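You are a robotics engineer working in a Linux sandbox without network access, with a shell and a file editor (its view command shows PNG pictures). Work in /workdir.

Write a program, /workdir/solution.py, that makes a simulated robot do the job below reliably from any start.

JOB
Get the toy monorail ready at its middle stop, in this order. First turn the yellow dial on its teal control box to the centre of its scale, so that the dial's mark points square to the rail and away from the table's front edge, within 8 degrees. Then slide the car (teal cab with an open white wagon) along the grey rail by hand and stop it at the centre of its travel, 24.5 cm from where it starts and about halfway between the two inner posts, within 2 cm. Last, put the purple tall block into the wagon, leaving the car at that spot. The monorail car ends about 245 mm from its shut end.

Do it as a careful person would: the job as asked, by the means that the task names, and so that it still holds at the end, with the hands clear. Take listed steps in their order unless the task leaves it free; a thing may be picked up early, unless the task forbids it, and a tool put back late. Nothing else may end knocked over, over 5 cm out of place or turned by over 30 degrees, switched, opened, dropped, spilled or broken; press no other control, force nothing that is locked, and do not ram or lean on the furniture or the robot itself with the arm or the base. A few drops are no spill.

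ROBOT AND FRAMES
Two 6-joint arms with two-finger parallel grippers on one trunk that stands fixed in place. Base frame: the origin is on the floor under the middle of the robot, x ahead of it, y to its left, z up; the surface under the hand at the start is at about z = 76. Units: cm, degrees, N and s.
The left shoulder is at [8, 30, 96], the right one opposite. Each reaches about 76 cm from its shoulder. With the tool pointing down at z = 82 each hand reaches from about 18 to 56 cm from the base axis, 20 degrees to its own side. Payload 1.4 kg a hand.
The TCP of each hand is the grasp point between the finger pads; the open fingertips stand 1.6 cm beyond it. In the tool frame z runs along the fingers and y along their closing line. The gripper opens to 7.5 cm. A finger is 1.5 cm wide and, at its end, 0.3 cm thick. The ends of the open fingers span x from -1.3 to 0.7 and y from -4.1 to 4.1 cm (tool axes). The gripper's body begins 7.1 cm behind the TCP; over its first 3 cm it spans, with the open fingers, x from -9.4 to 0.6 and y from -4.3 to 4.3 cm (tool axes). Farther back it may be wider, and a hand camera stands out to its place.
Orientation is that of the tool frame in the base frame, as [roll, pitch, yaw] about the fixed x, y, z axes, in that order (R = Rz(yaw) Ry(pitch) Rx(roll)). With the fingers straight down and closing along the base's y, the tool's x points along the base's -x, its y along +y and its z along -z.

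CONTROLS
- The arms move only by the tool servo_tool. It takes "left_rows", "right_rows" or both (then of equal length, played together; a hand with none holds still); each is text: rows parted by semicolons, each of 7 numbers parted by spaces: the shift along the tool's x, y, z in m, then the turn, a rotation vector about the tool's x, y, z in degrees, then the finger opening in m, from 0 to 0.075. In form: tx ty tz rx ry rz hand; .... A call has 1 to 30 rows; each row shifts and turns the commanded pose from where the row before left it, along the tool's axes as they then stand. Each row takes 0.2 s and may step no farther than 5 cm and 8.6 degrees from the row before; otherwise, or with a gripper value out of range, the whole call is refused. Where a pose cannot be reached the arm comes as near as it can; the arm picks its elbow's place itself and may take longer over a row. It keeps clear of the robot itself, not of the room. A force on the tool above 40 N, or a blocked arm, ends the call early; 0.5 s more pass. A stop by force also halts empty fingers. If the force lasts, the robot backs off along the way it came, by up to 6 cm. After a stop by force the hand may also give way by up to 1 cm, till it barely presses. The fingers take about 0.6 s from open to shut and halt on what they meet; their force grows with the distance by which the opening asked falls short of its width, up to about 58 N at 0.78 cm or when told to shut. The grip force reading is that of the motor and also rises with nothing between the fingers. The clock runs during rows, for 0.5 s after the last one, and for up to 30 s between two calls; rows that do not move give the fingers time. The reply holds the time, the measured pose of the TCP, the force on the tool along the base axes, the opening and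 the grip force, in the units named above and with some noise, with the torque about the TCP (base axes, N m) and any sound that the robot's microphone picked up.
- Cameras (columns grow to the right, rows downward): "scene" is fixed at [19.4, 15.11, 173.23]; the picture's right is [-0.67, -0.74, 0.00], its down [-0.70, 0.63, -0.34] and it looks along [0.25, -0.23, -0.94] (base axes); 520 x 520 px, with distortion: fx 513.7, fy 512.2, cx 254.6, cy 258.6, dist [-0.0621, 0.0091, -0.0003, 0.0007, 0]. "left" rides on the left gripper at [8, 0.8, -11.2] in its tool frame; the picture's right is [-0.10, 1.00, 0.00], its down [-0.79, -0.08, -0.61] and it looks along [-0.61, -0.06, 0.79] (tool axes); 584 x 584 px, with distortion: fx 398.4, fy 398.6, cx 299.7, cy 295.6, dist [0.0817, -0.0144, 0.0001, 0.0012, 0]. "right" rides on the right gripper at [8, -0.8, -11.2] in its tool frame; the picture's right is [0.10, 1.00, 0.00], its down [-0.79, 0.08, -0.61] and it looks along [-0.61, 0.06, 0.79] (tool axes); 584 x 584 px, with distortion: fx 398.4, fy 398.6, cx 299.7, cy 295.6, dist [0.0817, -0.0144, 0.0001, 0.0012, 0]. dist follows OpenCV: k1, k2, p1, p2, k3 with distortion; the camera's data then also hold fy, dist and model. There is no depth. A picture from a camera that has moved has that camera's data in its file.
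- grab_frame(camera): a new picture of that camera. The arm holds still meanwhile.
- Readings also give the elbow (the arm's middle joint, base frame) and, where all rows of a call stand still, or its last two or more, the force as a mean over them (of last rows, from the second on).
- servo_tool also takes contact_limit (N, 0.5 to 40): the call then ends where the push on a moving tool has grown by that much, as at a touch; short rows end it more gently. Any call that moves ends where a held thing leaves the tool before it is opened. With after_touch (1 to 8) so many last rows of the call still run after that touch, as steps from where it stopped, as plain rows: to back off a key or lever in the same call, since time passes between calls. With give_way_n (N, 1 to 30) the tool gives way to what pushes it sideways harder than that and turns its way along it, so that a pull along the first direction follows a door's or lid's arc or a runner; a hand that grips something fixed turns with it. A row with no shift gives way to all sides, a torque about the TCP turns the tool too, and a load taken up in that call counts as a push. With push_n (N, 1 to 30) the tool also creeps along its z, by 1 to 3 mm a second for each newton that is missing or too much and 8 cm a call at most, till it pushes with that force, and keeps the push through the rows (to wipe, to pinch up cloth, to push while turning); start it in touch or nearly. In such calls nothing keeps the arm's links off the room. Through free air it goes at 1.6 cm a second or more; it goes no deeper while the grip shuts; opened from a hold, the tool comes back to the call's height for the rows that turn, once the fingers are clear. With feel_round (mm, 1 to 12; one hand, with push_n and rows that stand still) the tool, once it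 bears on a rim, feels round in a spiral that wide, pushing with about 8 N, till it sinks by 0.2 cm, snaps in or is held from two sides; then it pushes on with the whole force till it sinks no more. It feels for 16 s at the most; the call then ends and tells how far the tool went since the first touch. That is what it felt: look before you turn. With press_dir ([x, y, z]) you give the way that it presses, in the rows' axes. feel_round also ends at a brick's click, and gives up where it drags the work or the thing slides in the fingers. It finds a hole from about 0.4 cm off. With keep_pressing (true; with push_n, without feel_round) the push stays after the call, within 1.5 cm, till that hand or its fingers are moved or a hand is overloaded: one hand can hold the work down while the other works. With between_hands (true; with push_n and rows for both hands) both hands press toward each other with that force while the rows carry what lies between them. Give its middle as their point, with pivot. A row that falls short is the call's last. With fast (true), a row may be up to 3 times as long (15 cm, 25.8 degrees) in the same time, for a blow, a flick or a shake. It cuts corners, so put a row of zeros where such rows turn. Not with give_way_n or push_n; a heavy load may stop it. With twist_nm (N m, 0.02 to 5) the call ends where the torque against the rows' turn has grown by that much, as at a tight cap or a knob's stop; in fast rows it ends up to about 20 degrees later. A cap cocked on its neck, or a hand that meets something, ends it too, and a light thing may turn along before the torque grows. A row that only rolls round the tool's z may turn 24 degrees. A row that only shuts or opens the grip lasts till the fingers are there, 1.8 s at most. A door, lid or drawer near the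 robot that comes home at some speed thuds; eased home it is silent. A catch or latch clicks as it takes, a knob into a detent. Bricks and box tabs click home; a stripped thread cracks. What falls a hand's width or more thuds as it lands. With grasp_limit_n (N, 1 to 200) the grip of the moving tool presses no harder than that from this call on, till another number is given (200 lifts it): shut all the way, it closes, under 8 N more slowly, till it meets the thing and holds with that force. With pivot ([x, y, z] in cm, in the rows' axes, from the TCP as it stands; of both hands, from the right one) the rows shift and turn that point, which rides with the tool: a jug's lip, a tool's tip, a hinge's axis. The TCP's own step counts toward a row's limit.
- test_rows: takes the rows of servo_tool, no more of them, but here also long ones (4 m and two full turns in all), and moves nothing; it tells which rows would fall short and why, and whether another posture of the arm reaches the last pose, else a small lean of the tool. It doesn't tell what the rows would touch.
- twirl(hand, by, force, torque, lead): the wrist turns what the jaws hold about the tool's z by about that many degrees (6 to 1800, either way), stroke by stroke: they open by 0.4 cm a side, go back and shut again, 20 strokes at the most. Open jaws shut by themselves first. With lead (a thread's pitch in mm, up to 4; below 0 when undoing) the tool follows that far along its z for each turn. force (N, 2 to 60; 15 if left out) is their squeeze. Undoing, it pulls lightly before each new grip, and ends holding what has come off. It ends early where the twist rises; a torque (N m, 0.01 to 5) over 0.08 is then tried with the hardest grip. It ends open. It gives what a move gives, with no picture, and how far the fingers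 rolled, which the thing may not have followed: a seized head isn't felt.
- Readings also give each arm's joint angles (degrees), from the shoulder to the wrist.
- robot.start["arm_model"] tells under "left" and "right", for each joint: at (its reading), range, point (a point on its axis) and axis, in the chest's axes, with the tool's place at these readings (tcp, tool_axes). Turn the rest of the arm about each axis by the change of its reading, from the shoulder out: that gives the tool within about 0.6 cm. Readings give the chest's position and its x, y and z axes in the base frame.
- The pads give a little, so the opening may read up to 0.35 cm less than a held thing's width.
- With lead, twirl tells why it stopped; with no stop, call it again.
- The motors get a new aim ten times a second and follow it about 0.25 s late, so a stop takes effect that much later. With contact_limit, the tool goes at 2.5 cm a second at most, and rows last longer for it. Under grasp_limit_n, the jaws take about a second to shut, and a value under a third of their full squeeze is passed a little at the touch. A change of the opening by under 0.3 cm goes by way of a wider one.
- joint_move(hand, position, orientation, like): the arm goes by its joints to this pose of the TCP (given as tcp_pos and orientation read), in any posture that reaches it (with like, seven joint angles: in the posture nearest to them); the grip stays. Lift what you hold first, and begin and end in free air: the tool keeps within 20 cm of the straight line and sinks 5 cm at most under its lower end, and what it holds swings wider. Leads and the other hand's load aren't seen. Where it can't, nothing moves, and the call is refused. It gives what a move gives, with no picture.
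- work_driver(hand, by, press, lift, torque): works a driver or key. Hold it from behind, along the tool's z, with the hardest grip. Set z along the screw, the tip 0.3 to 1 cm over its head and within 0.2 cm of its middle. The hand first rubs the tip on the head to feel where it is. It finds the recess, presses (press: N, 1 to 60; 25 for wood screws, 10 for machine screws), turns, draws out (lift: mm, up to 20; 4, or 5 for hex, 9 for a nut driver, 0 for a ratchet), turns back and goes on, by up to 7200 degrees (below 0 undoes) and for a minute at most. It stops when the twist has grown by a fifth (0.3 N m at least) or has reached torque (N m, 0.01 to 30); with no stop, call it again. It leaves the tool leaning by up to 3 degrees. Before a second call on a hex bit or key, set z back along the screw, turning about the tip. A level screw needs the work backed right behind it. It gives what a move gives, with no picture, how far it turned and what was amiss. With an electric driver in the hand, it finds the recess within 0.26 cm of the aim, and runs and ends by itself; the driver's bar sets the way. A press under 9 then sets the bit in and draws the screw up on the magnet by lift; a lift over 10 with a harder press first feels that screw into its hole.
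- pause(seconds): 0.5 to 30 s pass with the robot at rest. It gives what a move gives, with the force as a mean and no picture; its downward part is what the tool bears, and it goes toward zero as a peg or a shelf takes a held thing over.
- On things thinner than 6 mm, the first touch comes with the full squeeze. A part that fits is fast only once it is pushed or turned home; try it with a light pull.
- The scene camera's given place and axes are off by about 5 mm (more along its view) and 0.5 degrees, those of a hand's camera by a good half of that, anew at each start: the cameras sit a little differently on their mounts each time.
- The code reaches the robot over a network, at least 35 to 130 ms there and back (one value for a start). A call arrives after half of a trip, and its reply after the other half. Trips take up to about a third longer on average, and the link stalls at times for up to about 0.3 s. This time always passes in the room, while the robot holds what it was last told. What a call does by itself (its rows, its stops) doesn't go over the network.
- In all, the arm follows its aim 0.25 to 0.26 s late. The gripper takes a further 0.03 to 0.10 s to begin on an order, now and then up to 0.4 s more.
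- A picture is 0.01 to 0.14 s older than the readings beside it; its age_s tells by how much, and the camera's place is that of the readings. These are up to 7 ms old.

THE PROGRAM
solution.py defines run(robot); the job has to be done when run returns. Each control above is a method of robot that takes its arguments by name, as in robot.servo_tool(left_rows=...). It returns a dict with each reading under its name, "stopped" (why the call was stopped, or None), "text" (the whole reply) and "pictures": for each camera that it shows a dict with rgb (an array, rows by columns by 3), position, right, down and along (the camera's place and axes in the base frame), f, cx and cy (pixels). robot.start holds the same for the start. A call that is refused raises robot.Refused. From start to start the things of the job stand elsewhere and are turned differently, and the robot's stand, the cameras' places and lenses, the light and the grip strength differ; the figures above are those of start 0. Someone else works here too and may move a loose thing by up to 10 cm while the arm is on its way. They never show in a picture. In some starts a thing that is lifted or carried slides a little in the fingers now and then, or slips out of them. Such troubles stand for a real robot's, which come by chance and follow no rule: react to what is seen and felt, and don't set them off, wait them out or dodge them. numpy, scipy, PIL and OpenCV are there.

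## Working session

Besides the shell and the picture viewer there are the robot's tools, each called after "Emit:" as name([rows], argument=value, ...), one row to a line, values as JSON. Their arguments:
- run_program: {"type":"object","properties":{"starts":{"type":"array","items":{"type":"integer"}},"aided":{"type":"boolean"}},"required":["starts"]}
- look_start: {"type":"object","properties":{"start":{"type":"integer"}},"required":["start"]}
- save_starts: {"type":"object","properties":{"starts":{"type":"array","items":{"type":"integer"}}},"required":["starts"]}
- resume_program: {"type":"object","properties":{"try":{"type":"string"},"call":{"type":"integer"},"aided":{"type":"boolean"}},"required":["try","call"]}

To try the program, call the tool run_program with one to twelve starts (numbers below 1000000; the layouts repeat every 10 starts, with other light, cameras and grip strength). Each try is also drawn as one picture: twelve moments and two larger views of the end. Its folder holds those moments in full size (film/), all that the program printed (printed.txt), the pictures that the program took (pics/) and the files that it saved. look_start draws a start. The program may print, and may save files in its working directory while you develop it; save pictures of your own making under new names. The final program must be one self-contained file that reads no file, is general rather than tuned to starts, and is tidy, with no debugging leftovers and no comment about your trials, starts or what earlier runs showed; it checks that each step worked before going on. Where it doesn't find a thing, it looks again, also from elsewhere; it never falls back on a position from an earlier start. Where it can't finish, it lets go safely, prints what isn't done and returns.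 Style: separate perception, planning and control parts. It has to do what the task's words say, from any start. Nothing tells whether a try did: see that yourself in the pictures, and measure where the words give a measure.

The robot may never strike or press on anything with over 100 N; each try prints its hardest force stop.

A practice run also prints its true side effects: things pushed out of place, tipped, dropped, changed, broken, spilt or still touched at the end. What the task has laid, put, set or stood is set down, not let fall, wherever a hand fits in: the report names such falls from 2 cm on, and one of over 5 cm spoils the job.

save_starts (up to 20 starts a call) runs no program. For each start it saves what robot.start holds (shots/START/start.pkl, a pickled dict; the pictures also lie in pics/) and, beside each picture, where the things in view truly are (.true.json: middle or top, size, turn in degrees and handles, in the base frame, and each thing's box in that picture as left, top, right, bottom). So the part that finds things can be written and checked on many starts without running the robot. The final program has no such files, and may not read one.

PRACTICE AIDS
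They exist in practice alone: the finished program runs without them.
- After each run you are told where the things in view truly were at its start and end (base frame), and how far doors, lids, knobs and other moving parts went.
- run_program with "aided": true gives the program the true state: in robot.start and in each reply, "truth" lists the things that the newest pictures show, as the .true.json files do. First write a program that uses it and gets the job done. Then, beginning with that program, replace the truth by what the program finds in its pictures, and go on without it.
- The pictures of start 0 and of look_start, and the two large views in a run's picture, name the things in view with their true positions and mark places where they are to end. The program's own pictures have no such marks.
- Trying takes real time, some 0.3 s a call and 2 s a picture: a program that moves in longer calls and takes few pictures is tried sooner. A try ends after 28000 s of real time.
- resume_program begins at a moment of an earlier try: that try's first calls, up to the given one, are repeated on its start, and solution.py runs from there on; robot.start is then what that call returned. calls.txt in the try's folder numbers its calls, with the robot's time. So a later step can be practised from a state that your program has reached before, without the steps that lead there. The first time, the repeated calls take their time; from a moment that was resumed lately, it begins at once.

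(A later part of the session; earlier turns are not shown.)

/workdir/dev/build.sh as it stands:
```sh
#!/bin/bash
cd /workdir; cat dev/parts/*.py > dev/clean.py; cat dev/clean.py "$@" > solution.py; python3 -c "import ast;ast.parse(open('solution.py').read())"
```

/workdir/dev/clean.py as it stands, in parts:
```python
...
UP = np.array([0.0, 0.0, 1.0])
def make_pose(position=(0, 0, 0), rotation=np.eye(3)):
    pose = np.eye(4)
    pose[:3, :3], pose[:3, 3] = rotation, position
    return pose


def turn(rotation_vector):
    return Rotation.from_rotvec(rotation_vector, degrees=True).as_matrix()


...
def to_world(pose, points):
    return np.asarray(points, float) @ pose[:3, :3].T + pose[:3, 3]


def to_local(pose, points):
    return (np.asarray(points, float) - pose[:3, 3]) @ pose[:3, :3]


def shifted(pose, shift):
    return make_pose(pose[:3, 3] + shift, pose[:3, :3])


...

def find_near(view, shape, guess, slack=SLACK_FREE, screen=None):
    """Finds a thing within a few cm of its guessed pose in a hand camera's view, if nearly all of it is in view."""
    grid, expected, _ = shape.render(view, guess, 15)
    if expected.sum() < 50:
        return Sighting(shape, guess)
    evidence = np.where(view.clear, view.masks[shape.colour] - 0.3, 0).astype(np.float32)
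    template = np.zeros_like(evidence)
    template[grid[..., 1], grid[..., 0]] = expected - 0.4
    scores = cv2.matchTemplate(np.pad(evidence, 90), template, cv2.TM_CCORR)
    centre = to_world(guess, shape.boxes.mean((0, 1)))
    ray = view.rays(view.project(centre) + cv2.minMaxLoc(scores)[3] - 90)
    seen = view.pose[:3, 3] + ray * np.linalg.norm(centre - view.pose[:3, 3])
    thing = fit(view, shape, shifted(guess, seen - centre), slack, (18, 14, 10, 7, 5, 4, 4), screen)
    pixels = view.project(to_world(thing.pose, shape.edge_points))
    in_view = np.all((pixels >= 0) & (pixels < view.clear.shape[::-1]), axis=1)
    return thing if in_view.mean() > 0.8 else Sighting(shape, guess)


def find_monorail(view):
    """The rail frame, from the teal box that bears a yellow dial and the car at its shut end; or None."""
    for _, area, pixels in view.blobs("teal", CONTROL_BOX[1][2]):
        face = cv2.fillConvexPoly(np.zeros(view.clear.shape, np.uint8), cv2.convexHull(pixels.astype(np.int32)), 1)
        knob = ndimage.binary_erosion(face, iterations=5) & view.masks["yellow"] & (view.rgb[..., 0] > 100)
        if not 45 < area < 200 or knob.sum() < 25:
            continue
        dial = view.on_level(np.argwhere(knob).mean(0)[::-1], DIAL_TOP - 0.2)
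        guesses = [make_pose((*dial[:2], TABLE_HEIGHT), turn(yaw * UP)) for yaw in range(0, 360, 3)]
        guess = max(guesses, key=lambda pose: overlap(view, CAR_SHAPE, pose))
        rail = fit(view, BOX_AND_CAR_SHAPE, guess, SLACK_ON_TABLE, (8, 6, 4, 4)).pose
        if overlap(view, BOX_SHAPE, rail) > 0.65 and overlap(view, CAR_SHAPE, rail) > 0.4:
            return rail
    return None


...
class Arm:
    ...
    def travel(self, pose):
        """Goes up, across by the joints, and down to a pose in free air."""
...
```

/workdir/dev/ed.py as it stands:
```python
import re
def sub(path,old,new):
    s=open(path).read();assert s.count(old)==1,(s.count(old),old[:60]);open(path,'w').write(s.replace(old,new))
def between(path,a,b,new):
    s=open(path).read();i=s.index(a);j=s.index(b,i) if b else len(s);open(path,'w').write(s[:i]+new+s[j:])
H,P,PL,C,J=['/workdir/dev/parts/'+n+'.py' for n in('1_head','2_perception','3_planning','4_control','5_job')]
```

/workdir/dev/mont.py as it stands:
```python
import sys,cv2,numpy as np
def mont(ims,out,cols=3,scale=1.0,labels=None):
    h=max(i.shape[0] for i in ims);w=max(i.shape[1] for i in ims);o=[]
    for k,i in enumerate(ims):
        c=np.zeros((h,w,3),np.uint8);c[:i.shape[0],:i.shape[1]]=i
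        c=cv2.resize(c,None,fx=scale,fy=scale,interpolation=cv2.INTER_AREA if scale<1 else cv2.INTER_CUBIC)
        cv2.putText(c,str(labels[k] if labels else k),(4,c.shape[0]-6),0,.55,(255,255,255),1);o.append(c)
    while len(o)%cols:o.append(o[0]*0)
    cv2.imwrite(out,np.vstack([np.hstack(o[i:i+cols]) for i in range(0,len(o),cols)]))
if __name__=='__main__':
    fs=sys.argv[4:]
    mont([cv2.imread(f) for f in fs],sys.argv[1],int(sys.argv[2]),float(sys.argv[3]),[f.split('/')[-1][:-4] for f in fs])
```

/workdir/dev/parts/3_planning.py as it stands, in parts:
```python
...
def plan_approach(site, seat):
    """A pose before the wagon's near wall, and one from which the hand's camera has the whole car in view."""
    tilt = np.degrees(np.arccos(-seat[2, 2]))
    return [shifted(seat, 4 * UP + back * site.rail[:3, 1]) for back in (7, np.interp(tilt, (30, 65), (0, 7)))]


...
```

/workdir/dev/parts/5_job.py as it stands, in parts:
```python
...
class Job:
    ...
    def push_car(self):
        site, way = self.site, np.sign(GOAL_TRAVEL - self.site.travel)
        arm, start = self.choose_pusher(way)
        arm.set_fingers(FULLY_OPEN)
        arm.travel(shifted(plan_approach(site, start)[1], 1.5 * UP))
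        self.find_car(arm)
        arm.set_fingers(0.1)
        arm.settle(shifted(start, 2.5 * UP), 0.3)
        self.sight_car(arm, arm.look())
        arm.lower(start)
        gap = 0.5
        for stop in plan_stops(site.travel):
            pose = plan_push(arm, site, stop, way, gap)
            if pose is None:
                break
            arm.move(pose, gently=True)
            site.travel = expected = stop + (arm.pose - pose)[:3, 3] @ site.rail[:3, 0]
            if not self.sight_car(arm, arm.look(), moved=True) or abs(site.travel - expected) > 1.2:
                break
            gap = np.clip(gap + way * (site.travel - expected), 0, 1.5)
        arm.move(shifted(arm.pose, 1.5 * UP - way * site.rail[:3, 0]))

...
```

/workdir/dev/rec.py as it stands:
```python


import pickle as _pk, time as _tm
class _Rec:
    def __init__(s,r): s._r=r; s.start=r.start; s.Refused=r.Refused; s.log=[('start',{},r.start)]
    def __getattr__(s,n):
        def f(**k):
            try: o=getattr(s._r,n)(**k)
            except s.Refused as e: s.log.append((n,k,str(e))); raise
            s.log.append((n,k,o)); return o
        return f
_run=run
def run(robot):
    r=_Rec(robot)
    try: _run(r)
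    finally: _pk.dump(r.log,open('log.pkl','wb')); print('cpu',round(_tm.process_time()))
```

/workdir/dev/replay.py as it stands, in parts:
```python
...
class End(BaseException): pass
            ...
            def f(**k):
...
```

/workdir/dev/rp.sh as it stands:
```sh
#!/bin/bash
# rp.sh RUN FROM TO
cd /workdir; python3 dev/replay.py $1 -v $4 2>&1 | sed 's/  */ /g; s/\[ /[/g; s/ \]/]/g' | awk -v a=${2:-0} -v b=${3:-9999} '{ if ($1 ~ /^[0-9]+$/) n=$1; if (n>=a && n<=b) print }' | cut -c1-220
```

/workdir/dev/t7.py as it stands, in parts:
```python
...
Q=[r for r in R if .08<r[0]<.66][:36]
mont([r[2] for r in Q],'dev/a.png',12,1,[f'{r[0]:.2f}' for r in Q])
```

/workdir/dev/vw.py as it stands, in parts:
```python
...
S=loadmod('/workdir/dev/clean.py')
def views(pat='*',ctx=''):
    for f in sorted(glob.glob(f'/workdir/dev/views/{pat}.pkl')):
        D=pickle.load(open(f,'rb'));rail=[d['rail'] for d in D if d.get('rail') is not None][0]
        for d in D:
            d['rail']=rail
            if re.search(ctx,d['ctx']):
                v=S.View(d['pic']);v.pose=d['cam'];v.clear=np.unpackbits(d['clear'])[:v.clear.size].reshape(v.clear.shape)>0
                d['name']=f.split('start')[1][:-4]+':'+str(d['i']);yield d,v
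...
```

```bash
cd /workdir; python3 dev/mont.py /tmp/m.png 4 0.6 /tmp/v/030.png /tmp/v/033.png /tmp/v/039.png /tmp/v/047.png; python3 dev/replay.py runs/008_start2 | cut -c1-600;  ls /tmp/v
```

```text
The dial stands 1.2 degrees from the centre of its scale.
slide_car, attempt 1: the car is not at its stop
slide_car, attempt 2: the car is not at its stop
slide_car, attempt 3: the car is not at its stop
Not done: sliding the car to its stop, putting the block into the wagon, leaving the car at its stop
[(5, 'overviews'), (9, 'sight_dial'), (12, 'sight_dial'), (26, 'sight_dial'), (29, 'survey_car'), (32, 'find_car'), (35, 'find_car'), (41, 'push_car'), (47, 'push_car'), (51, 'survey_car'), (55, 'find_car'), (59, 'push_car'), (65, 'push_car'), (69, 'survey_car'), (73, 'find_car'), (77, 'push_car'), (84, 'push_car'), (88, 'survey_car'), (89, 'survey_car'), (93, 'find_car'), (97, 'push_car'), (106, 'push_car'), (110, 'survey_car'), (114, 'find_car'), (118, 'push_car'), (125, 'push_car'), (129, 'survey_car'), (133, 'find_car'), (137, 'push_car'), (146, 'push_car'), (150, 'survey_car'), (151, 'sur
005.png
009.png
012.png
026.png
029.png
032.png
035.png
041.png
047.png
051.png
055.png
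059.png
065.png
069.png
073.png
077.png
084.png
088.png
089.png
093.png
097.png
106.png
110.png
114.png
118.png
125.png
129.png
133.png
137.png
146.png
150.png
151.png
155.png
159.png
167.png
171.png
175.png
179.png
185.png
189.png
194.png
198.png
205.png
209.png
```

View /tmp/m.png

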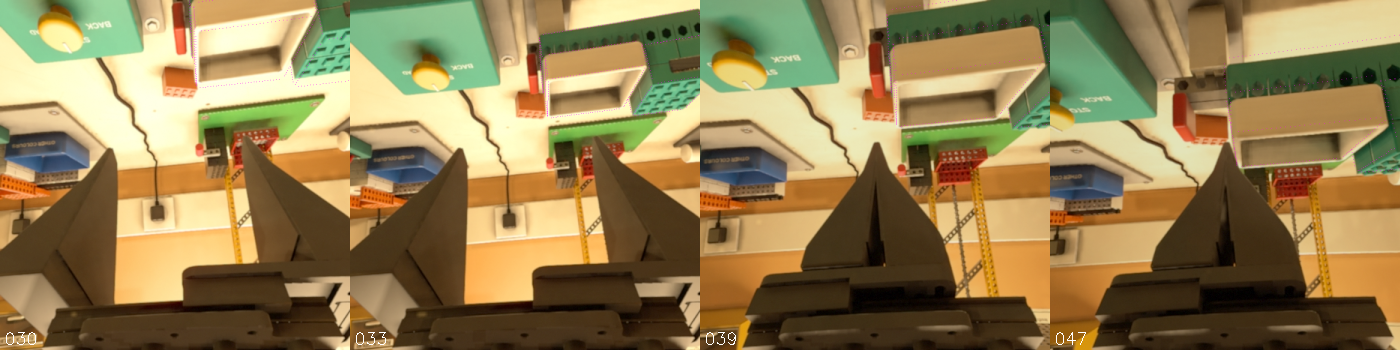

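```bash
cd /workdir; cat dev/collect.py dev/vw.py; python3 dev/collect.py runs/008_start{1,2,7,8} 2>&1 | tail -2; ls dev/views
```

```text
"""collect.py RUN...: stores each run's views (picture, pose, context, fits) in dev/views/NAME.pkl"""
import sys,os,io,contextlib;sys.path.insert(0,'/workdir/dev')
from replay import *
os.makedirs('dev/views',exist_ok=True)
for run in sys.argv[1:]:
    f='dev/views/'+os.path.basename(run.rstrip('/'))+'.pkl'
    if os.path.exists(f): continue
    with contextlib.redirect_stdout(io.StringIO()): S,job,views,log=replay(run)
    def cam(p): return S.make_pose(p['position'],S.Rotation.from_matrix(np.column_stack([p['right'],p['down'],p['along']])).as_matrix())
    st=log[0][2]
    for v in views:
        h=v.info['side']
        if h!='scene':
            X=np.linalg.inv(cam(st['pictures'][h]))@S.make_pose(st[h+'_tcp_pos'],S.Rotation.from_euler('xyz',st[h+'_orientation'],degrees=True).as_matrix())
            v.info['pose']=v.info['pose']@np.linalg.inv(v.info['reading'])@cam(log[v.info['i']][2]['pictures'][h])@X
    pickle.dump([dict(v.info,pic=log[v.info['i']][2]['pictures'][v.info['side']],cam=v.pose,clear=np.packbits(v.clear),s=[(s.shape.colour,s.shape.size,s.pose,s.match) for s in v.s]) for v in views],open(f,'wb'))
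import sys,glob;sys.path.insert(0,'/workdir/dev')
from replay import *
S=loadmod('/workdir/dev/clean.py')
def views(pat='*',ctx=''):
    for f in sorted(glob.glob(f'/workdir/dev/views/{pat}.pkl')):
        D=pickle.load(open(f,'rb'));rail=[d['rail'] for d in D if d.get('rail') is not None][0]
        for d in D:
            d['rail']=rail
            if re.search(ctx,d['ctx']):
                v=S.View(d['pic']);v.pose=d['cam'];v.clear=np.unpackbits(d['clear'])[:v.clear.size].reshape(v.clear.shape)>0
                d['name']=f.split('start')[1][:-4]+':'+str(d['i']);yield d,v
def crop(im,c,r):
    im=np.pad(im,((r,r),(r,r),(0,0)));x,y=np.clip(np.round(c).astype(int),0,len(im)-2*r-1);return im[y:y+2*r,x:x+2*r,::-1].copy()
def gam(v,g=.6): return (255*(v.rgb/255)**g).astype(np.uint8)
def edge(v,col,im=None):
    im=gam(v) if im is None else im;m=v.masks[col];im[m^S.ndimage.binary_erosion(m)]=(0,255,0);return im
006_start0.pkl
006_start5.pkl
007_start1.pkl
007_start2.pkl
007_start3.pkl
007_start4.pkl
007_start6.pkl
007_start7.pkl
008_start1.pkl
008_start2.pkl
008_start7.pkl
008_start8.pkl
```

```bash
cd /workdir; cat > dev/t11.py <<'EOF'
import sys;sys.path.insert(0,'dev')
from vw import *
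src=open('dev/clean.py').read()
i=src.index('def find_near');j=src.index('def find_monorail')
exec(re.sub(r'    return thing if in_view.*','    thing.frac=in_view.mean();return thing',src[i:j]),S.__dict__)
rows=[];rng=np.random.default_rng(0)
for n,(d,v) in enumerate(views('*','car|place|load')):
    if d['side']=='scene' or not any(s[0]=='teal' for s in d['s']): continue
    if d['name'].split(':')[0] and 'push_car' in d['ctx'] and n%3: continue
    g=d['rail']@S.make_pose((d['travel'],0,0))
    fs=[S.find_near(v,S.CAR_SHAPE,g@S.make_pose((14,0,8))@S.make_pose(rng.normal(0,.5,3),S.turn(rng.normal(0,1.5,3)))@S.make_pose((-14,0,-8))) for _ in range(4)]
    P=np.array([S.to_local(g,S.to_world(f.pose,(12.4,0,9))) for f in fs])
    rows.append((np.mean([getattr(f,'frac',0) for f in fs]),d['name'],d['ctx'].split('>')[-2],min(f.match for f in fs),P.mean(0),P.std(0)))
rows.sort(key=lambda r:r[0])
for r in rows[:25]+rows[25::6]: print(f'{r[0]:.2f}',*r[1:3],f'{r[3]:.2f}',*r[4:])
EOF
time python3 dev/t11.py
```

```text
0.03 7:93 sight_car 0.00 [12.6   0.02  9.05] [0.38 0.47 0.93]
0.34 2:33 sight_car 0.82 [13.1   1.31  8.55] [0.03 0.12 0.05]
0.48 4:62 sight_car 0.92 [13.18  0.25  9.06] [0.   0.04 0.02]
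0.61 2:59 push_car 0.91 [12.47  0.06  9.09] [0.01 0.01 0.01]
0.63 1:87 sight_car 0.00 [11.88  0.12  8.73] [0.25 0.59 0.31]
0.65 8:223 push_car 0.89 [13.1   0.02  9.3 ] [0.01 0.03 0.02]
0.65 2:54 sight_car 0.86 [12.75  0.39  8.93] [0.05 0.09 0.05]
0.68 0:78 sight_car 0.81 [12.96  0.11  8.81] [0.15 0.15 0.11]
0.68 1:74 push_car 0.95 [12.6   0.08  9.11] [0.01 0.03 0.02]
0.69 2:97 push_car 0.87 [12.27 -0.02  9.18] [0.   0.01 0.01]
0.70 8:182 push_car 0.95 [12.66  0.09  9.29] [0.   0.01 0.01]
0.70 8:85 push_car 0.87 [12.17  0.05  9.16] [0.01 0.02 0.02]
0.70 2:32 find_car 0.84 [12.84  0.53  8.21] [0.01 0.02 0.02]
0.70 2:198 push_car 0.91 [12.39 -0.48  8.97] [0.   0.01 0.  ]
0.70 7:57 sight_car 0.95 [12.53  0.08  9.1 ] [0.   0.01 0.01]
0.70 8:39 push_car 0.86 [12.36 -0.02  9.22] [0.01 0.01 0.01]
0.71 1:60 sight_car 0.91 [12.61  0.01  8.99] [0. 0. 0.]
0.72 2:185 push_car 0.86 [12.67 -0.17  8.97] [0.   0.01 0.  ]
0.72 1:113 push_car 0.94 [12.41 -0.04  9.11] [0. 0. 0.]
0.72 4:96 sight_car 0.00 [12.13 -0.33  9.37] [0.08 0.35 0.3 ]
0.72 7:40 sight_car 0.89 [12.31  0.18  9.4 ] [0.   0.01 0.  ]
0.72 8:71 push_car 0.92 [12.52 -0.1   9.18] [0. 0. 0.]
0.73 4:45 sight_car 0.94 [12.52  0.01  8.91] [0.   0.01 0.  ]
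0.73 2:48 sight_car 0.91 [12.53 -0.05  8.95] [0.   0.01 0.  ]
0.73 2:146 push_car 0.88 [12.66 -0.26  9.06] [0.   0.01 0.  ]
0.73 8:111 push_car 0.87 [12.05  0.19  9.32] [0.01 0.01 0.01]
0.74 1:201 push_car 0.95 [12.62 -0.17  9.04] [0.   0.01 0.01]
0.74 7:161 push_car 0.95 [12.48 -0.16  9.04] [0.   0.01 0.01]
0.75 7:218 push_car 0.93 [12.18 -0.25  9.11] [0. 0. 0.]
0.76 3:81 sight_car 0.80 [12.89 -0.04  8.88] [0.01 0.03 0.03]
0.81 7:126 find_car 0.90 [12.3   0.04  9.08] [0.01 0.   0.  ]
0.86 2:114 find_car 0.90 [12.36  0.06  9.08] [0.   0.01 0.01]
0.90 7:42 push_car 0.92 [10.7  -0.03  9.15] [0.   0.01 0.01]
0.92 2:73 find_car 0.89 [12.26 -0.    9.04] [0.01 0.01 0.01]
0.99 4:114 sight_car 0.83 [12.52  0.11  8.8 ] [0.07 0.23 0.09]
1.00 5:91 sight_car 0.86 [12.47 -0.03  9.  ] [0. 0. 0.]
1.00 6:87 sight_car 0.89 [12.53  0.06  9.04] [0. 0. 0.]
real	0m36.348s
user	0m35.706s
sys	0m0.608s
```

```bash
cd /workdir; cat > /tmp/e.py <<'EOF'
import sys;sys.path.insert(0,'dev')
from ed import *
sub(P,'in_view.mean() > 0.8','in_view.mean() > 0.55')
sub(P,'if nearly all of it is in view','if most of it is in view')
sub(J,"arm.travel(shifted(plan_approach(site, start)[1], 1.5 * UP))","arm.travel(shifted(plan_approach(site, start)[1], site.rail[:3, :3] @ (2, 1, 1)))")
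EOF
python3 /tmp/e.py; dev/build.sh dev/rec.py
```

```text
(no output)
```

Emit:
run_program(starts=[2,1,7,8])

```text
start 2: the program ran to its end; ended at 160 s after 113 calls; force stops 0; side effects: none; picture: runs/009_start2/film.png
truly, at the start (base frame, cm): monorail speed dial middle [47.4, -19.1, 81.4], turned to -40.0 degrees (shut -60.0, open 60.0); monorail car middle [58.2, -8.3, 83.1], slid to 0.0 (shut 0.0, open 49.0); 30 mm tall block middle [67.0, 22.6, 77.5], turned 89.0 degrees; monorail wagon top [56.1, -10.3, 83.4], turned -135.0 degrees; 30 mm tall block middle [30.5, -40.2, 77.5], turned -121.0 degrees; 27 mm gear middle [25.5, -25.5, 76.4], turned 135.0 degrees; 30 mm tall block middle [27.6, -45.9, 77.5], turned -129.0 degrees; 40 mm tall block middle [60.2, -24.7, 77.5], turned -155.0 degrees; 40 mm tall block middle [42.2, -7.7, 77.5], turned 108.0 degrees; test table third drawer middle [28.9, -41.6, 66.0], slid to 0.0 (shut 0.0, open 33.0); 30 mm tall block middle [22.0, -48.7, 77.5], turned -137.0 degrees; 30 mm building block middle [14.9, -36.0, 76.8], turned 135.0 degrees; 50 mm tall block middle [46.9, -3.2, 77.5], turned 152.0 degrees; monorail cord middle [68.1, -41.4, 77.7]; 28 mm wheel middle [57.6, 5.9, 76.7], turned -122.0 degrees; 40 mm axle middle [52.9, 3.1, 76.3], turned -16.0 degrees
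truly, at the end (base frame, cm): monorail speed dial middle [47.4, -19.1, 81.4], turned to -0.3 degrees (shut -60.0, open 60.0); monorail car middle [75.7, 9.2, 83.1], slid to 24.72 (shut 0.0, open 49.0); 30 mm tall block middle [73.6, 7.2, 84.9], turned 47.0 degrees; monorail wagon top [73.6, 7.2, 83.4], turned -135.0 degrees; 30 mm tall block middle [22.0, -48.7, 77.5], turned -137.0 degrees; 30 mm building block middle [14.9, -36.0, 76.8], turned 135.0 degrees; 30 mm tall block middle [27.6, -45.9, 77.5], turned -129.0 degrees; 30 mm tall block middle [19.2, -54.4, 77.5], turned -145.0 degrees; 30 mm tall block middle [30.5, -40.2, 77.5], turned -121.0 degrees; 27 mm gear middle [25.5, -25.5, 76.4], turned 135.0 degrees; colour sorter sort button middle [37.3, -56.4, 79.6], slid to -0.0 (shut 0.0, open 0.3); colour sorter switch middle [44.5, -47.9, 80.4], turned to -0.0 degrees (shut 0.0, open 50.0); test table third drawer middle [28.9, -41.6, 66.0], slid to 0.0 (shut 0.0, open 33.0); colour sorter fork middle [50.7, -62.1, 84.5], slid to 0.0 (shut -8.0, open 8.0)
truly, parts that move: monorail speed dial turns from -60 (shut) to 60 (open) degrees: -40 at the start, -40 to -0.3 on the way, -0.3 at the end; monorail car slides from 0 (shut) to 490 (open) mm: 0 at the start, 0 to 247.6 on the way, 247.2 at the end; test table third drawer slides from 0 (shut) to 330 (open) mm: 0 at the start, 0 to 0 on the way, 0 at the end; colour sorter fork slides from -80 (shut) to 80 (open) mm: 0 at the start, 0 to 0 on the way, 0 at the end; colour sorter sort button slides from 0 (shut) to 3 (open) mm: -0 at the start, -0 to -0 on the way, -0 at the end; colour sorter switch turns from 0 (shut) to 50 (open) degrees: -0 at the start, -0 to -0 on the way, -0 at the end; model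 lift crank turns from 0 (shut) to 360 (open) degrees: -0 at the start, -0 to -0 on the way, -0 at the end; test table second drawer slides from 0 (shut) to 330 (open) mm: 0 at the start, 0 to 0 on the way, 0 at the end
The dial stands 0.0 degrees from the centre of its scale.
The car stands 24.7 cm from its shut end.
The block is in the wagon, and the car 24.7 cm from its shut end.
The job is done.
cpu 9

start 1: the program ran to its end; ended at 175 s after 123 calls; force stops 0; side effects: none; picture: runs/009_start1/film.png
truly, at the start (base frame, cm): monorail speed dial middle [40.3, -26.2, 81.4], turned to -40.0 degrees (shut -60.0, open 60.0); monorail car middle [51.1, -15.3, 83.1], slid to 0.0 (shut 0.0, open 49.0); 30 mm tall block middle [59.4, 5.9, 77.5], turned 173.0 degrees; monorail wagon top [49.1, -17.4, 83.4], turned -135.0 degrees; 40 mm tall block middle [54.5, -26.2, 77.5], turned -155.0 degrees; 30 mm tall block middle [24.8, -41.8, 77.5], turned -121.0 degrees; 40 mm tall block middle [36.5, -9.3, 77.5], turned 108.0 degrees; 27 mm gear middle [18.4, -32.5, 76.4], turned 135.0 degrees; 30 mm tall block middle [22.0, -47.4, 77.5], turned -129.0 degrees; 50 mm tall block middle [41.2, -4.8, 77.5], turned 152.0 degrees; model lift crank middle [66.0, -37.2, 82.2], turned to -0.0 degrees (shut 0.0, open 360.0); monorail cord middle [61.1, -48.5, 77.7]; 28 mm wheel middle [52.0, 4.3, 76.7], turned -122.0 degrees; test table second drawer middle [55.7, -14.7, 66.0], slid to 0.0 (shut 0.0, open 33.0); 40 mm axle middle [47.2, 1.6, 76.3], turned -16.0 degrees; 30 mm tall block middle [16.3, -50.3, 77.5], turned -137.0 degrees
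truly, at the end (base frame, cm): monorail speed dial middle [40.3, -26.2, 81.4], turned to -0.5 degrees (shut -60.0, open 60.0); monorail car middle [68.2, 1.7, 83.1], slid to 24.15 (shut 0.0, open 49.0); 30 mm tall block middle [65.8, -0.2, 84.9], turned 136.0 degrees; monorail wagon top [66.2, -0.3, 83.4], turned -135.0 degrees; 30 mm tall block middle [16.3, -50.3, 77.5], turned -137.0 degrees; 30 mm tall block middle [13.5, -55.9, 77.5], turned -145.0 degrees; 30 mm tall block middle [22.0, -47.4, 77.5], turned -129.0 degrees; 30 mm tall block middle [24.8, -41.8, 77.5], turned -121.0 degrees; colour sorter sort button middle [30.2, -63.4, 79.6], slid to -0.0 (shut 0.0, open 0.3); 27 mm gear middle [18.4, -32.5, 76.4], turned 135.0 degrees; colour sorter switch middle [37.4, -55.0, 80.4], turned to -0.0 degrees (shut 0.0, open 50.0); test table third drawer middle [21.8, -48.7, 66.0], slid to 0.0 (shut 0.0, open 33.0); colour sorter fork middle [43.7, -69.1, 84.5], slid to 0.0 (shut -8.0, open 8.0)
truly, parts that move: monorail speed dial turns from -60 (shut) to 60 (open) degrees: -40 at the start, -40.2 to -0.5 on the way, -0.5 at the end; monorail car slides from 0 (shut) to 490 (open) mm: 0 at the start, 0 to 241.6 on the way, 241.5 at the end; model lift crank turns from 0 (shut) to 360 (open) degrees: -0 at the start, -0 to -0 on the way, -0 at the end; test table second drawer slides from 0 (shut) to 330 (open) mm: 0 at the start, 0 to 0 on the way, 0 at the end; test table third drawer slides from 0 (shut) to 330 (open) mm: 0 at the start, 0 to 0 on the way, 0 at the end; colour sorter fork slides from -80 (shut) to 80 (open) mm: 0 at the start, 0 to 0 on the way, 0 at the end; gearbox rig motor switch turns from 0 (shut) to 50 (open) degrees: -0 at the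 start, -0 to -0 on the way, -0 at the end; gearbox rig input gear turns from 0 (shut) to 360 (open) degrees: 0 at the start, 0 to 0 on the way, 0 at the end
The dial stands 0.5 degrees from the centre of its scale.
The car stands 24.0 cm from its shut end.
The block is in the wagon, and the car 24.0 cm from its shut end.
The job is done.
cpu 9

start 7: the program ran to its end; ended at 137 s after 99 calls; force stops 0; side effects: none; picture: runs/009_start7/film.png
truly, at the start (base frame, cm): monorail speed dial middle [43.8, -15.6, 81.4], turned to -40.0 degrees (shut -60.0, open 60.0); monorail car middle [54.7, -4.7, 83.1], slid to 0.0 (shut 0.0, open 49.0); 30 mm tall block middle [58.1, 17.5, 77.5], turned -56.0 degrees; monorail wagon top [52.6, -6.8, 83.4], turned -135.0 degrees; colour sorter switch middle [41.0, -44.4, 80.4], turned to -0.0 degrees (shut 0.0, open 50.0); 30 mm tall block middle [27.7, -35.9, 77.5], turned -121.0 degrees; 30 mm tall block middle [24.9, -41.6, 77.5], turned -129.0 degrees; 40 mm tall block middle [57.4, -20.4, 77.5], turned -155.0 degrees; 27 mm gear middle [21.9, -21.9, 76.4], turned 135.0 degrees; 28 mm wheel middle [54.9, 10.2, 76.7], turned -122.0 degrees; 40 mm axle middle [50.1, 7.4, 76.3], turned -16.0 degrees; test table third drawer middle [25.3, -38.0, 66.0], slid to 0.0 (shut 0.0, open 33.0); monorail cord middle [64.6, -37.9, 77.7]; 40 mm tall block middle [39.5, -3.4, 77.5], turned 108.0 degrees; model lift crank middle [69.6, -26.6, 82.2], turned to -0.0 degrees (shut 0.0, open 360.0); 50 mm tall block middle [44.1, 1.1, 77.5], turned 152.0 degrees
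truly, at the end (base frame, cm): monorail speed dial middle [43.8, -15.6, 81.4], turned to 0.5 degrees (shut -60.0, open 60.0); monorail car middle [71.6, 12.2, 83.1], slid to 23.93 (shut 0.0, open 49.0); 30 mm tall block middle [69.6, 10.1, 84.9], turned -120.0 degrees; monorail wagon top [69.5, 10.1, 83.4], turned -135.0 degrees; 30 mm tall block middle [19.2, -44.4, 77.5], turned -137.0 degrees; 30 mm tall block middle [16.4, -50.1, 77.5], turned -145.0 degrees; 30 mm tall block middle [24.9, -41.6, 77.5], turned -129.0 degrees; 30 mm tall block middle [27.7, -35.9, 77.5], turned -121.0 degrees; colour sorter sort button middle [33.7, -52.8, 79.6], slid to -0.0 (shut 0.0, open 0.3); colour sorter switch middle [41.0, -44.4, 80.4], turned to -0.0 degrees (shut 0.0, open 50.0); 27 mm gear middle [21.9, -21.9, 76.4], turned 135.0 degrees; test table third drawer middle [25.3, -38.0, 66.0], slid to 0.0 (shut 0.0, open 33.0); gearbox rig output gear middle [15.6, -87.0, 85.0], turned to 0.0 degrees (shut 0.0, open 360.0)
truly, parts that move: monorail speed dial turns from -60 (shut) to 60 (open) degrees: -40 at the start, -40 to 0.5 on the way, 0.5 at the end; monorail car slides from 0 (shut) to 490 (open) mm: 0 at the start, 0 to 239.4 on the way, 239.3 at the end; colour sorter switch turns from 0 (shut) to 50 (open) degrees: -0 at the start, -0 to -0 on the way, -0 at the end; test table third drawer slides from 0 (shut) to 330 (open) mm: 0 at the start, 0 to 0 on the way, 0 at the end; model lift crank turns from 0 (shut) to 360 (open) degrees: -0 at the start, -0 to -0 on the way, -0 at the end; test table second drawer slides from 0 (shut) to 330 (open) mm: 0 at the start, 0 to 0 on the way, 0 at the end; colour sorter fork slides from -80 (shut) to 80 (open)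 mm: 0 at the start, 0 to 0 on the way, 0 at the end; air tipper vent button slides from 0 (shut) to 3 (open) mm: -0 at the start, -0 to -0 on the way, -0 at the end
The dial stands 0.9 degrees from the centre of its scale.
The car stands 23.5 cm from its shut end.
The block is in the wagon, and the car 23.5 cm from its shut end.
The job is done.
cpu 8

start 8: the program ran to its end; ended at 139 s after 103 calls; force stops 0; side effects: none; picture: runs/009_start8/film.png
truly, at the start (base frame, cm): monorail speed dial middle [40.3, -19.1, 81.4], turned to -40.0 degrees (shut -60.0, open 60.0); monorail car middle [51.1, -8.3, 83.1], slid to 0.0 (shut 0.0, open 49.0); 30 mm tall block middle [57.6, 15.2, 77.5], turned -88.0 degrees; monorail wagon top [49.1, -10.3, 83.4], turned -135.0 degrees; 30 mm tall block middle [25.2, -38.5, 77.5], turned -121.0 degrees; 40 mm tall block middle [54.9, -22.9, 77.5], turned -155.0 degrees; 30 mm tall block middle [22.3, -44.1, 77.5], turned -129.0 degrees; 27 mm gear middle [18.4, -25.5, 76.4], turned 135.0 degrees; monorail cord middle [61.1, -41.4, 77.7]; 40 mm tall block middle [36.8, -6.0, 77.5], turned 108.0 degrees; model lift crank middle [66.0, -30.1, 82.2], turned to -0.0 degrees (shut 0.0, open 360.0); 28 mm wheel middle [52.3, 7.6, 76.7], turned -122.0 degrees; 40 mm axle middle [47.6, 4.9, 76.3], turned -16.0 degrees; 50 mm tall block middle [41.5, -1.5, 77.5], turned 152.0 degrees; 44 mm wheel middle [72.8, 29.6, 76.7], turned 61.0 degrees; test table second drawer middle [55.7, -7.6, 66.0], slid to 0.0 (shut 0.0, open 33.0)
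truly, at the end (base frame, cm): monorail speed dial middle [40.3, -19.1, 81.4], turned to -1.3 degrees (shut -60.0, open 60.0); monorail car middle [68.4, 9.0, 83.1], slid to 24.42 (shut 0.0, open 49.0); 30 mm tall block middle [66.4, 7.1, 84.9], turned -134.0 degrees; monorail wagon top [66.3, 6.9, 83.4], turned -135.0 degrees; 30 mm tall block middle [16.7, -47.0, 77.5], turned -137.0 degrees; 30 mm tall block middle [13.9, -52.6, 77.5], turned -145.0 degrees; 30 mm tall block middle [22.3, -44.1, 77.5], turned -129.0 degrees; 30 mm tall block middle [25.2, -38.5, 77.5], turned -121.0 degrees; colour sorter sort button middle [30.2, -56.4, 79.6], slid to -0.0 (shut 0.0, open 0.3); colour sorter switch middle [37.4, -47.9, 80.4], turned to -0.0 degrees (shut 0.0, open 50.0); 27 mm gear middle [18.4, -25.5, 76.4], turned 135.0 degrees; colour sorter fork middle [43.7, -62.1, 84.5], slid to 0.0 (shut -8.0, open 8.0)
truly, parts that move: monorail speed dial turns from -60 (shut) to 60 (open) degrees: -40 at the start, -40.3 to -1.3 on the way, -1.3 at the end; monorail car slides from 0 (shut) to 490 (open) mm: 0 at the start, 0 to 244.2 on the way, 244.2 at the end; model lift crank turns from 0 (shut) to 360 (open) degrees: -0 at the start, -0 to -0 on the way, -0 at the end; test table second drawer slides from 0 (shut) to 330 (open) mm: 0 at the start, 0 to 0 on the way, 0 at the end; model lift cage slides from 0 (shut) to 280 (open) mm: -0 at the start, -0 to -0 on the way, -0 at the end; colour sorter switch turns from 0 (shut) to 50 (open) degrees: -0 at the start, -0 to -0 on the way, -0 at the end; colour sorter fork slides from -80 (shut) to 80 (open) mm: 0 at the start, 0 to 0 on the way, 0 at the end; air tipper vent button slides from 0 (shut) to 3 (open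) mm: -0 at the start, -0 to -0 on the way, -0 at the end
The dial stands 1.4 degrees from the centre of its scale.
The car stands 24.1 cm from its shut end.
The block is in the wagon, and the car 24.2 cm from its shut end.
The job is done.
cpu 8
```

View /workdir/runs/009_start2/film.png

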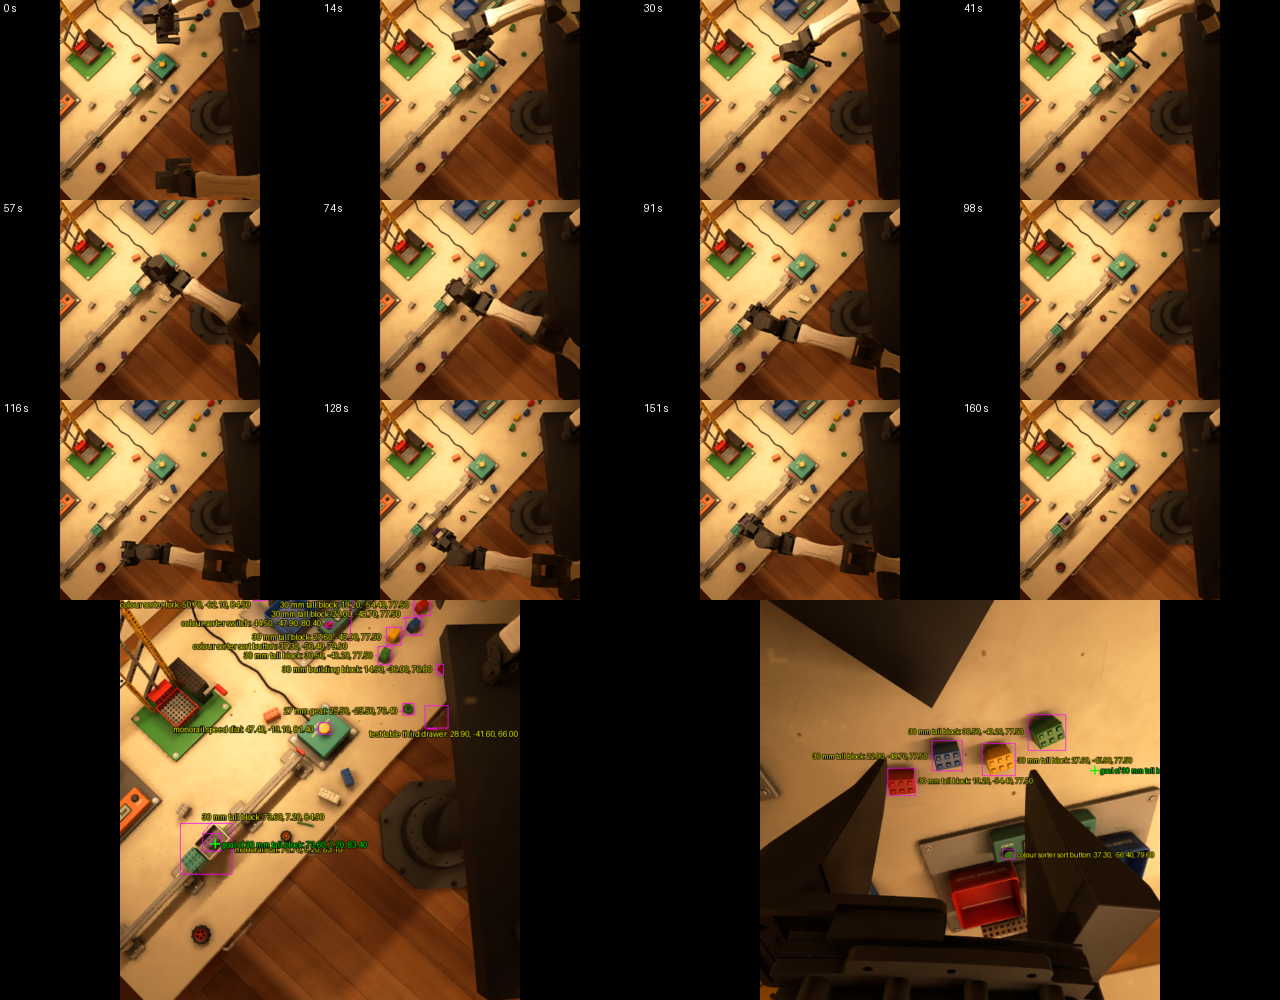

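```bash
cd /workdir; ls runs/009_start2; dev/rp.sh runs/009_start2 66 200 | grep -v come_to_rest
```

```text
calls.txt
film
film.png
log.pkl
pics
printed.txt
solution.py
 66 97.4 l ey_car>scene>make_room>park>travel p[25.47 69.4 20.08] e[3.75 0.03 7.08] F[3 1 -1] w0.0 
The car stands 24.7 cm from its shut end.
 68 spot_block purple [2.97 1.97 2.83] at [43.39 15.51 1.42] rot [0. 0. 43.5] match 0.00
 69 99.4 l load_block>seek_block>set_fingers p[25.16 69.5 20.08] e[-0.15 0.04 0.] F[2 0 0] w7.48 
 70 103.0 l load_block>seek_block>travel p[35.42 26.26 15.82] e[-2.66 0.1 -4.72] F[-5 8 -2] w7.48 
 72 measure_block purple [2.97 1.97 2.83] at [43.97 13.45 1.54] rot [-0.2 0.6 48.6] match 0.92
 73 106.8 l load_block>pick_block>set_fingers p[35.58 26.04 15.78] e[0.18 -0.2 0.07] F[-1 2 0] w5.2 
 74 109.8 l load_block>pick_block>travel p[43.61 13.71 15.62] e[-0.52 -0.61 -0.77] F[-2 4 2] w5.2 
 75 111.6 l lock>pick_block>travel>settle>move p[43.47 13.81 6.61] e[-0.27 0.8 -0.08] F[-2 4 3] w5.2 
 77 find_near purple [2.97 1.97 2.83] at [43.59 14.77 1.07] rot [-1.1 2. 47.5] match 0.93
 78 114.8 l load_block>pick_block>settle>move p[42.93 14.98 4.46] e[-0.19 0.03 0.22] F[-2 2 3] w5.2 
 79 115.6 l load_block>pick_block>settle>move p[43.1 15.14 4.48] e[-0.01 -0.09 0.12] F[0 -1 2] w5.2 
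 81 find_near purple [2.97 1.97 2.83] at [43.83 15.18 1.5] rot [-1.2 2.5 54.4] match 0.94
 82 118.0 l block>pick_block>lower>settle>move p[43.46 16.07 3.39] e[0.16 0.53 -0.44] F[-2 3 2] w5.2 
 84 120.0 l block>pick_block>lower>settle>move p[43.24 15.53 3.78] e[-0.08 -0.08 -0.13] F[-2 3 3] w5.2 
 85 121.0 l block>pick_block>lower>settle>move p[43.1 15.64 2.73] e[-0.24 0.15 -0.14] F[-2 3 2] w5.2 
 86 121.9 l block>pick_block>lower>settle>move p[43.38 15.64 2.17] e[0.05 0.1 -0.01] F[-2 3 3] w5.2 
 87 124.0 l block>pick_block>pinch>set_fingers p[43.37 15.49 2.31] e[-0.01 -0.15 0.14] F[-1 2 3] w3.08 
 88 127.1 l load_block>place_block>move p[37.06 7.75 13.7] e[-0.08 -0.94 -0.49] F[-3 2 2] w3.08 
 90 measure_load purple [1.97 2.97 2.83] at [-19.22 47.6 -75.07] rot [-46.2 -105.6 -32.] match 0.90
 90 find_near teal 24.68 at [25.13 -0.93 0.56] rot [1.2 -0.5 1.8] match 0.83
 91 132.5 l load_block>place_block>settle>move p[37. 1.15 13.12] e[-0.05 0.11 -0.73] F[-6 12 1] w3.07 
 93 measure_load purple [1.97 2.97 2.83] at [-19.23 47.64 -75.04] rot [-47.3 -108.1 -31.1] match 0.89
 93 find_near teal 24.68 at [24.55 -0.32 -0.61] rot [-4.2 -0.3 -1.4] match 0.78
 94 135.4 l load_block>place_block>settle>move p[36.81 0.78 12.16] e[-0.06 -0.16 0.43] F[2 -4 1] w3.02 
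 95 136.3 l load_block>place_block>settle>move p[36.77 1.06 11.64] e[-0.07 0.03 -0.1] F[0 -1 2] w3.02 
 97 measure_load purple [1.97 2.97 2.83] at [-19.34 47.77 -75.15] rot [-47.8 -109.2 -30.8] match 0.83
 97 find_near teal 24.68 at [24.98 0.83 -0.07] rot [2.8 0.3 -0.5] match 0.87
 98 138.9 l load_block>place_block>settle>move p[36.66 1.06 11.1] e[-0.19 0.08 -0.38] F[1 -2 0] w3.02 
 99 139.7 l load_block>place_block>settle>move p[36.83 0.99 11.31] e[-0.02 -0.03 -0.17] F[1 -2 0] w3.0 
100 140.8 l lock>place_block>lower>settle>move p[36.93 0.96 10.73] e[0.05 0.1 0.55] F[-1 2 3] w3.0 
101 141.6 l lock>place_block>lower>settle>move p[36.93 1.01 10.11] e[0.07 0.1 -0.07] F[-2 4 2] w3.0 
102 142.5 l lock>place_block>lower>settle>move p[36.96 0.91 9.87] e[0.09 0. 0.39] F[-4 7 2] w3.0 
103 143.3 l lock>place_block>lower>settle>move p[36.96 0.84 9.84] e[0.1 -0.09 0.37] F[-5 8 3] w3.0 
105 find_near teal 24.68 at [24.65 -0.35 0.04] rot [-1.6 0. 0.3] match 0.86
106 146.1 l ck>place_block>release>set_fingers p[36.98 0.83 9.66] e[-0.01 0.01 -0.21] F[-3 5 2] w3.73 
107 148.0 l ck>place_block>release>settle>move p[36.71 1.22 9.96] e[-0.21 0.18 -2.99] F[3 -3 -2] w3.73 
109 151.1 l ck>place_block>release>settle>move p[36.92 0.85 13.07] e[-0.02 -0.19 0.09] F[7 -10 -3] w3.73 
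110 152.1 l >make_room>park>travel>settle>move p[36.94 0.96 14.69] e[0.06 -0.02 -0.31] F[-1 0 -3] w3.73 
111 158.7 l ey_car>scene>make_room>park>travel p[29.94 68.24 19.28] e[4.04 0.28 4.34] F[5 0 2] w3.73 
112 159.6 l ey_car>scene>make_room>park>travel p[25.78 69.61 19.9] e[-0.09 0.11 0.44] F[4 0 2] w3.73 
113 spot_block purple [2.97 1.97 2.83] at [37.14 -0.08 8.82] rot [0. 0. 2.5] match 0.00
The block is in the wagon, and the car 24.7 cm from its shut end.
The job is done.
```

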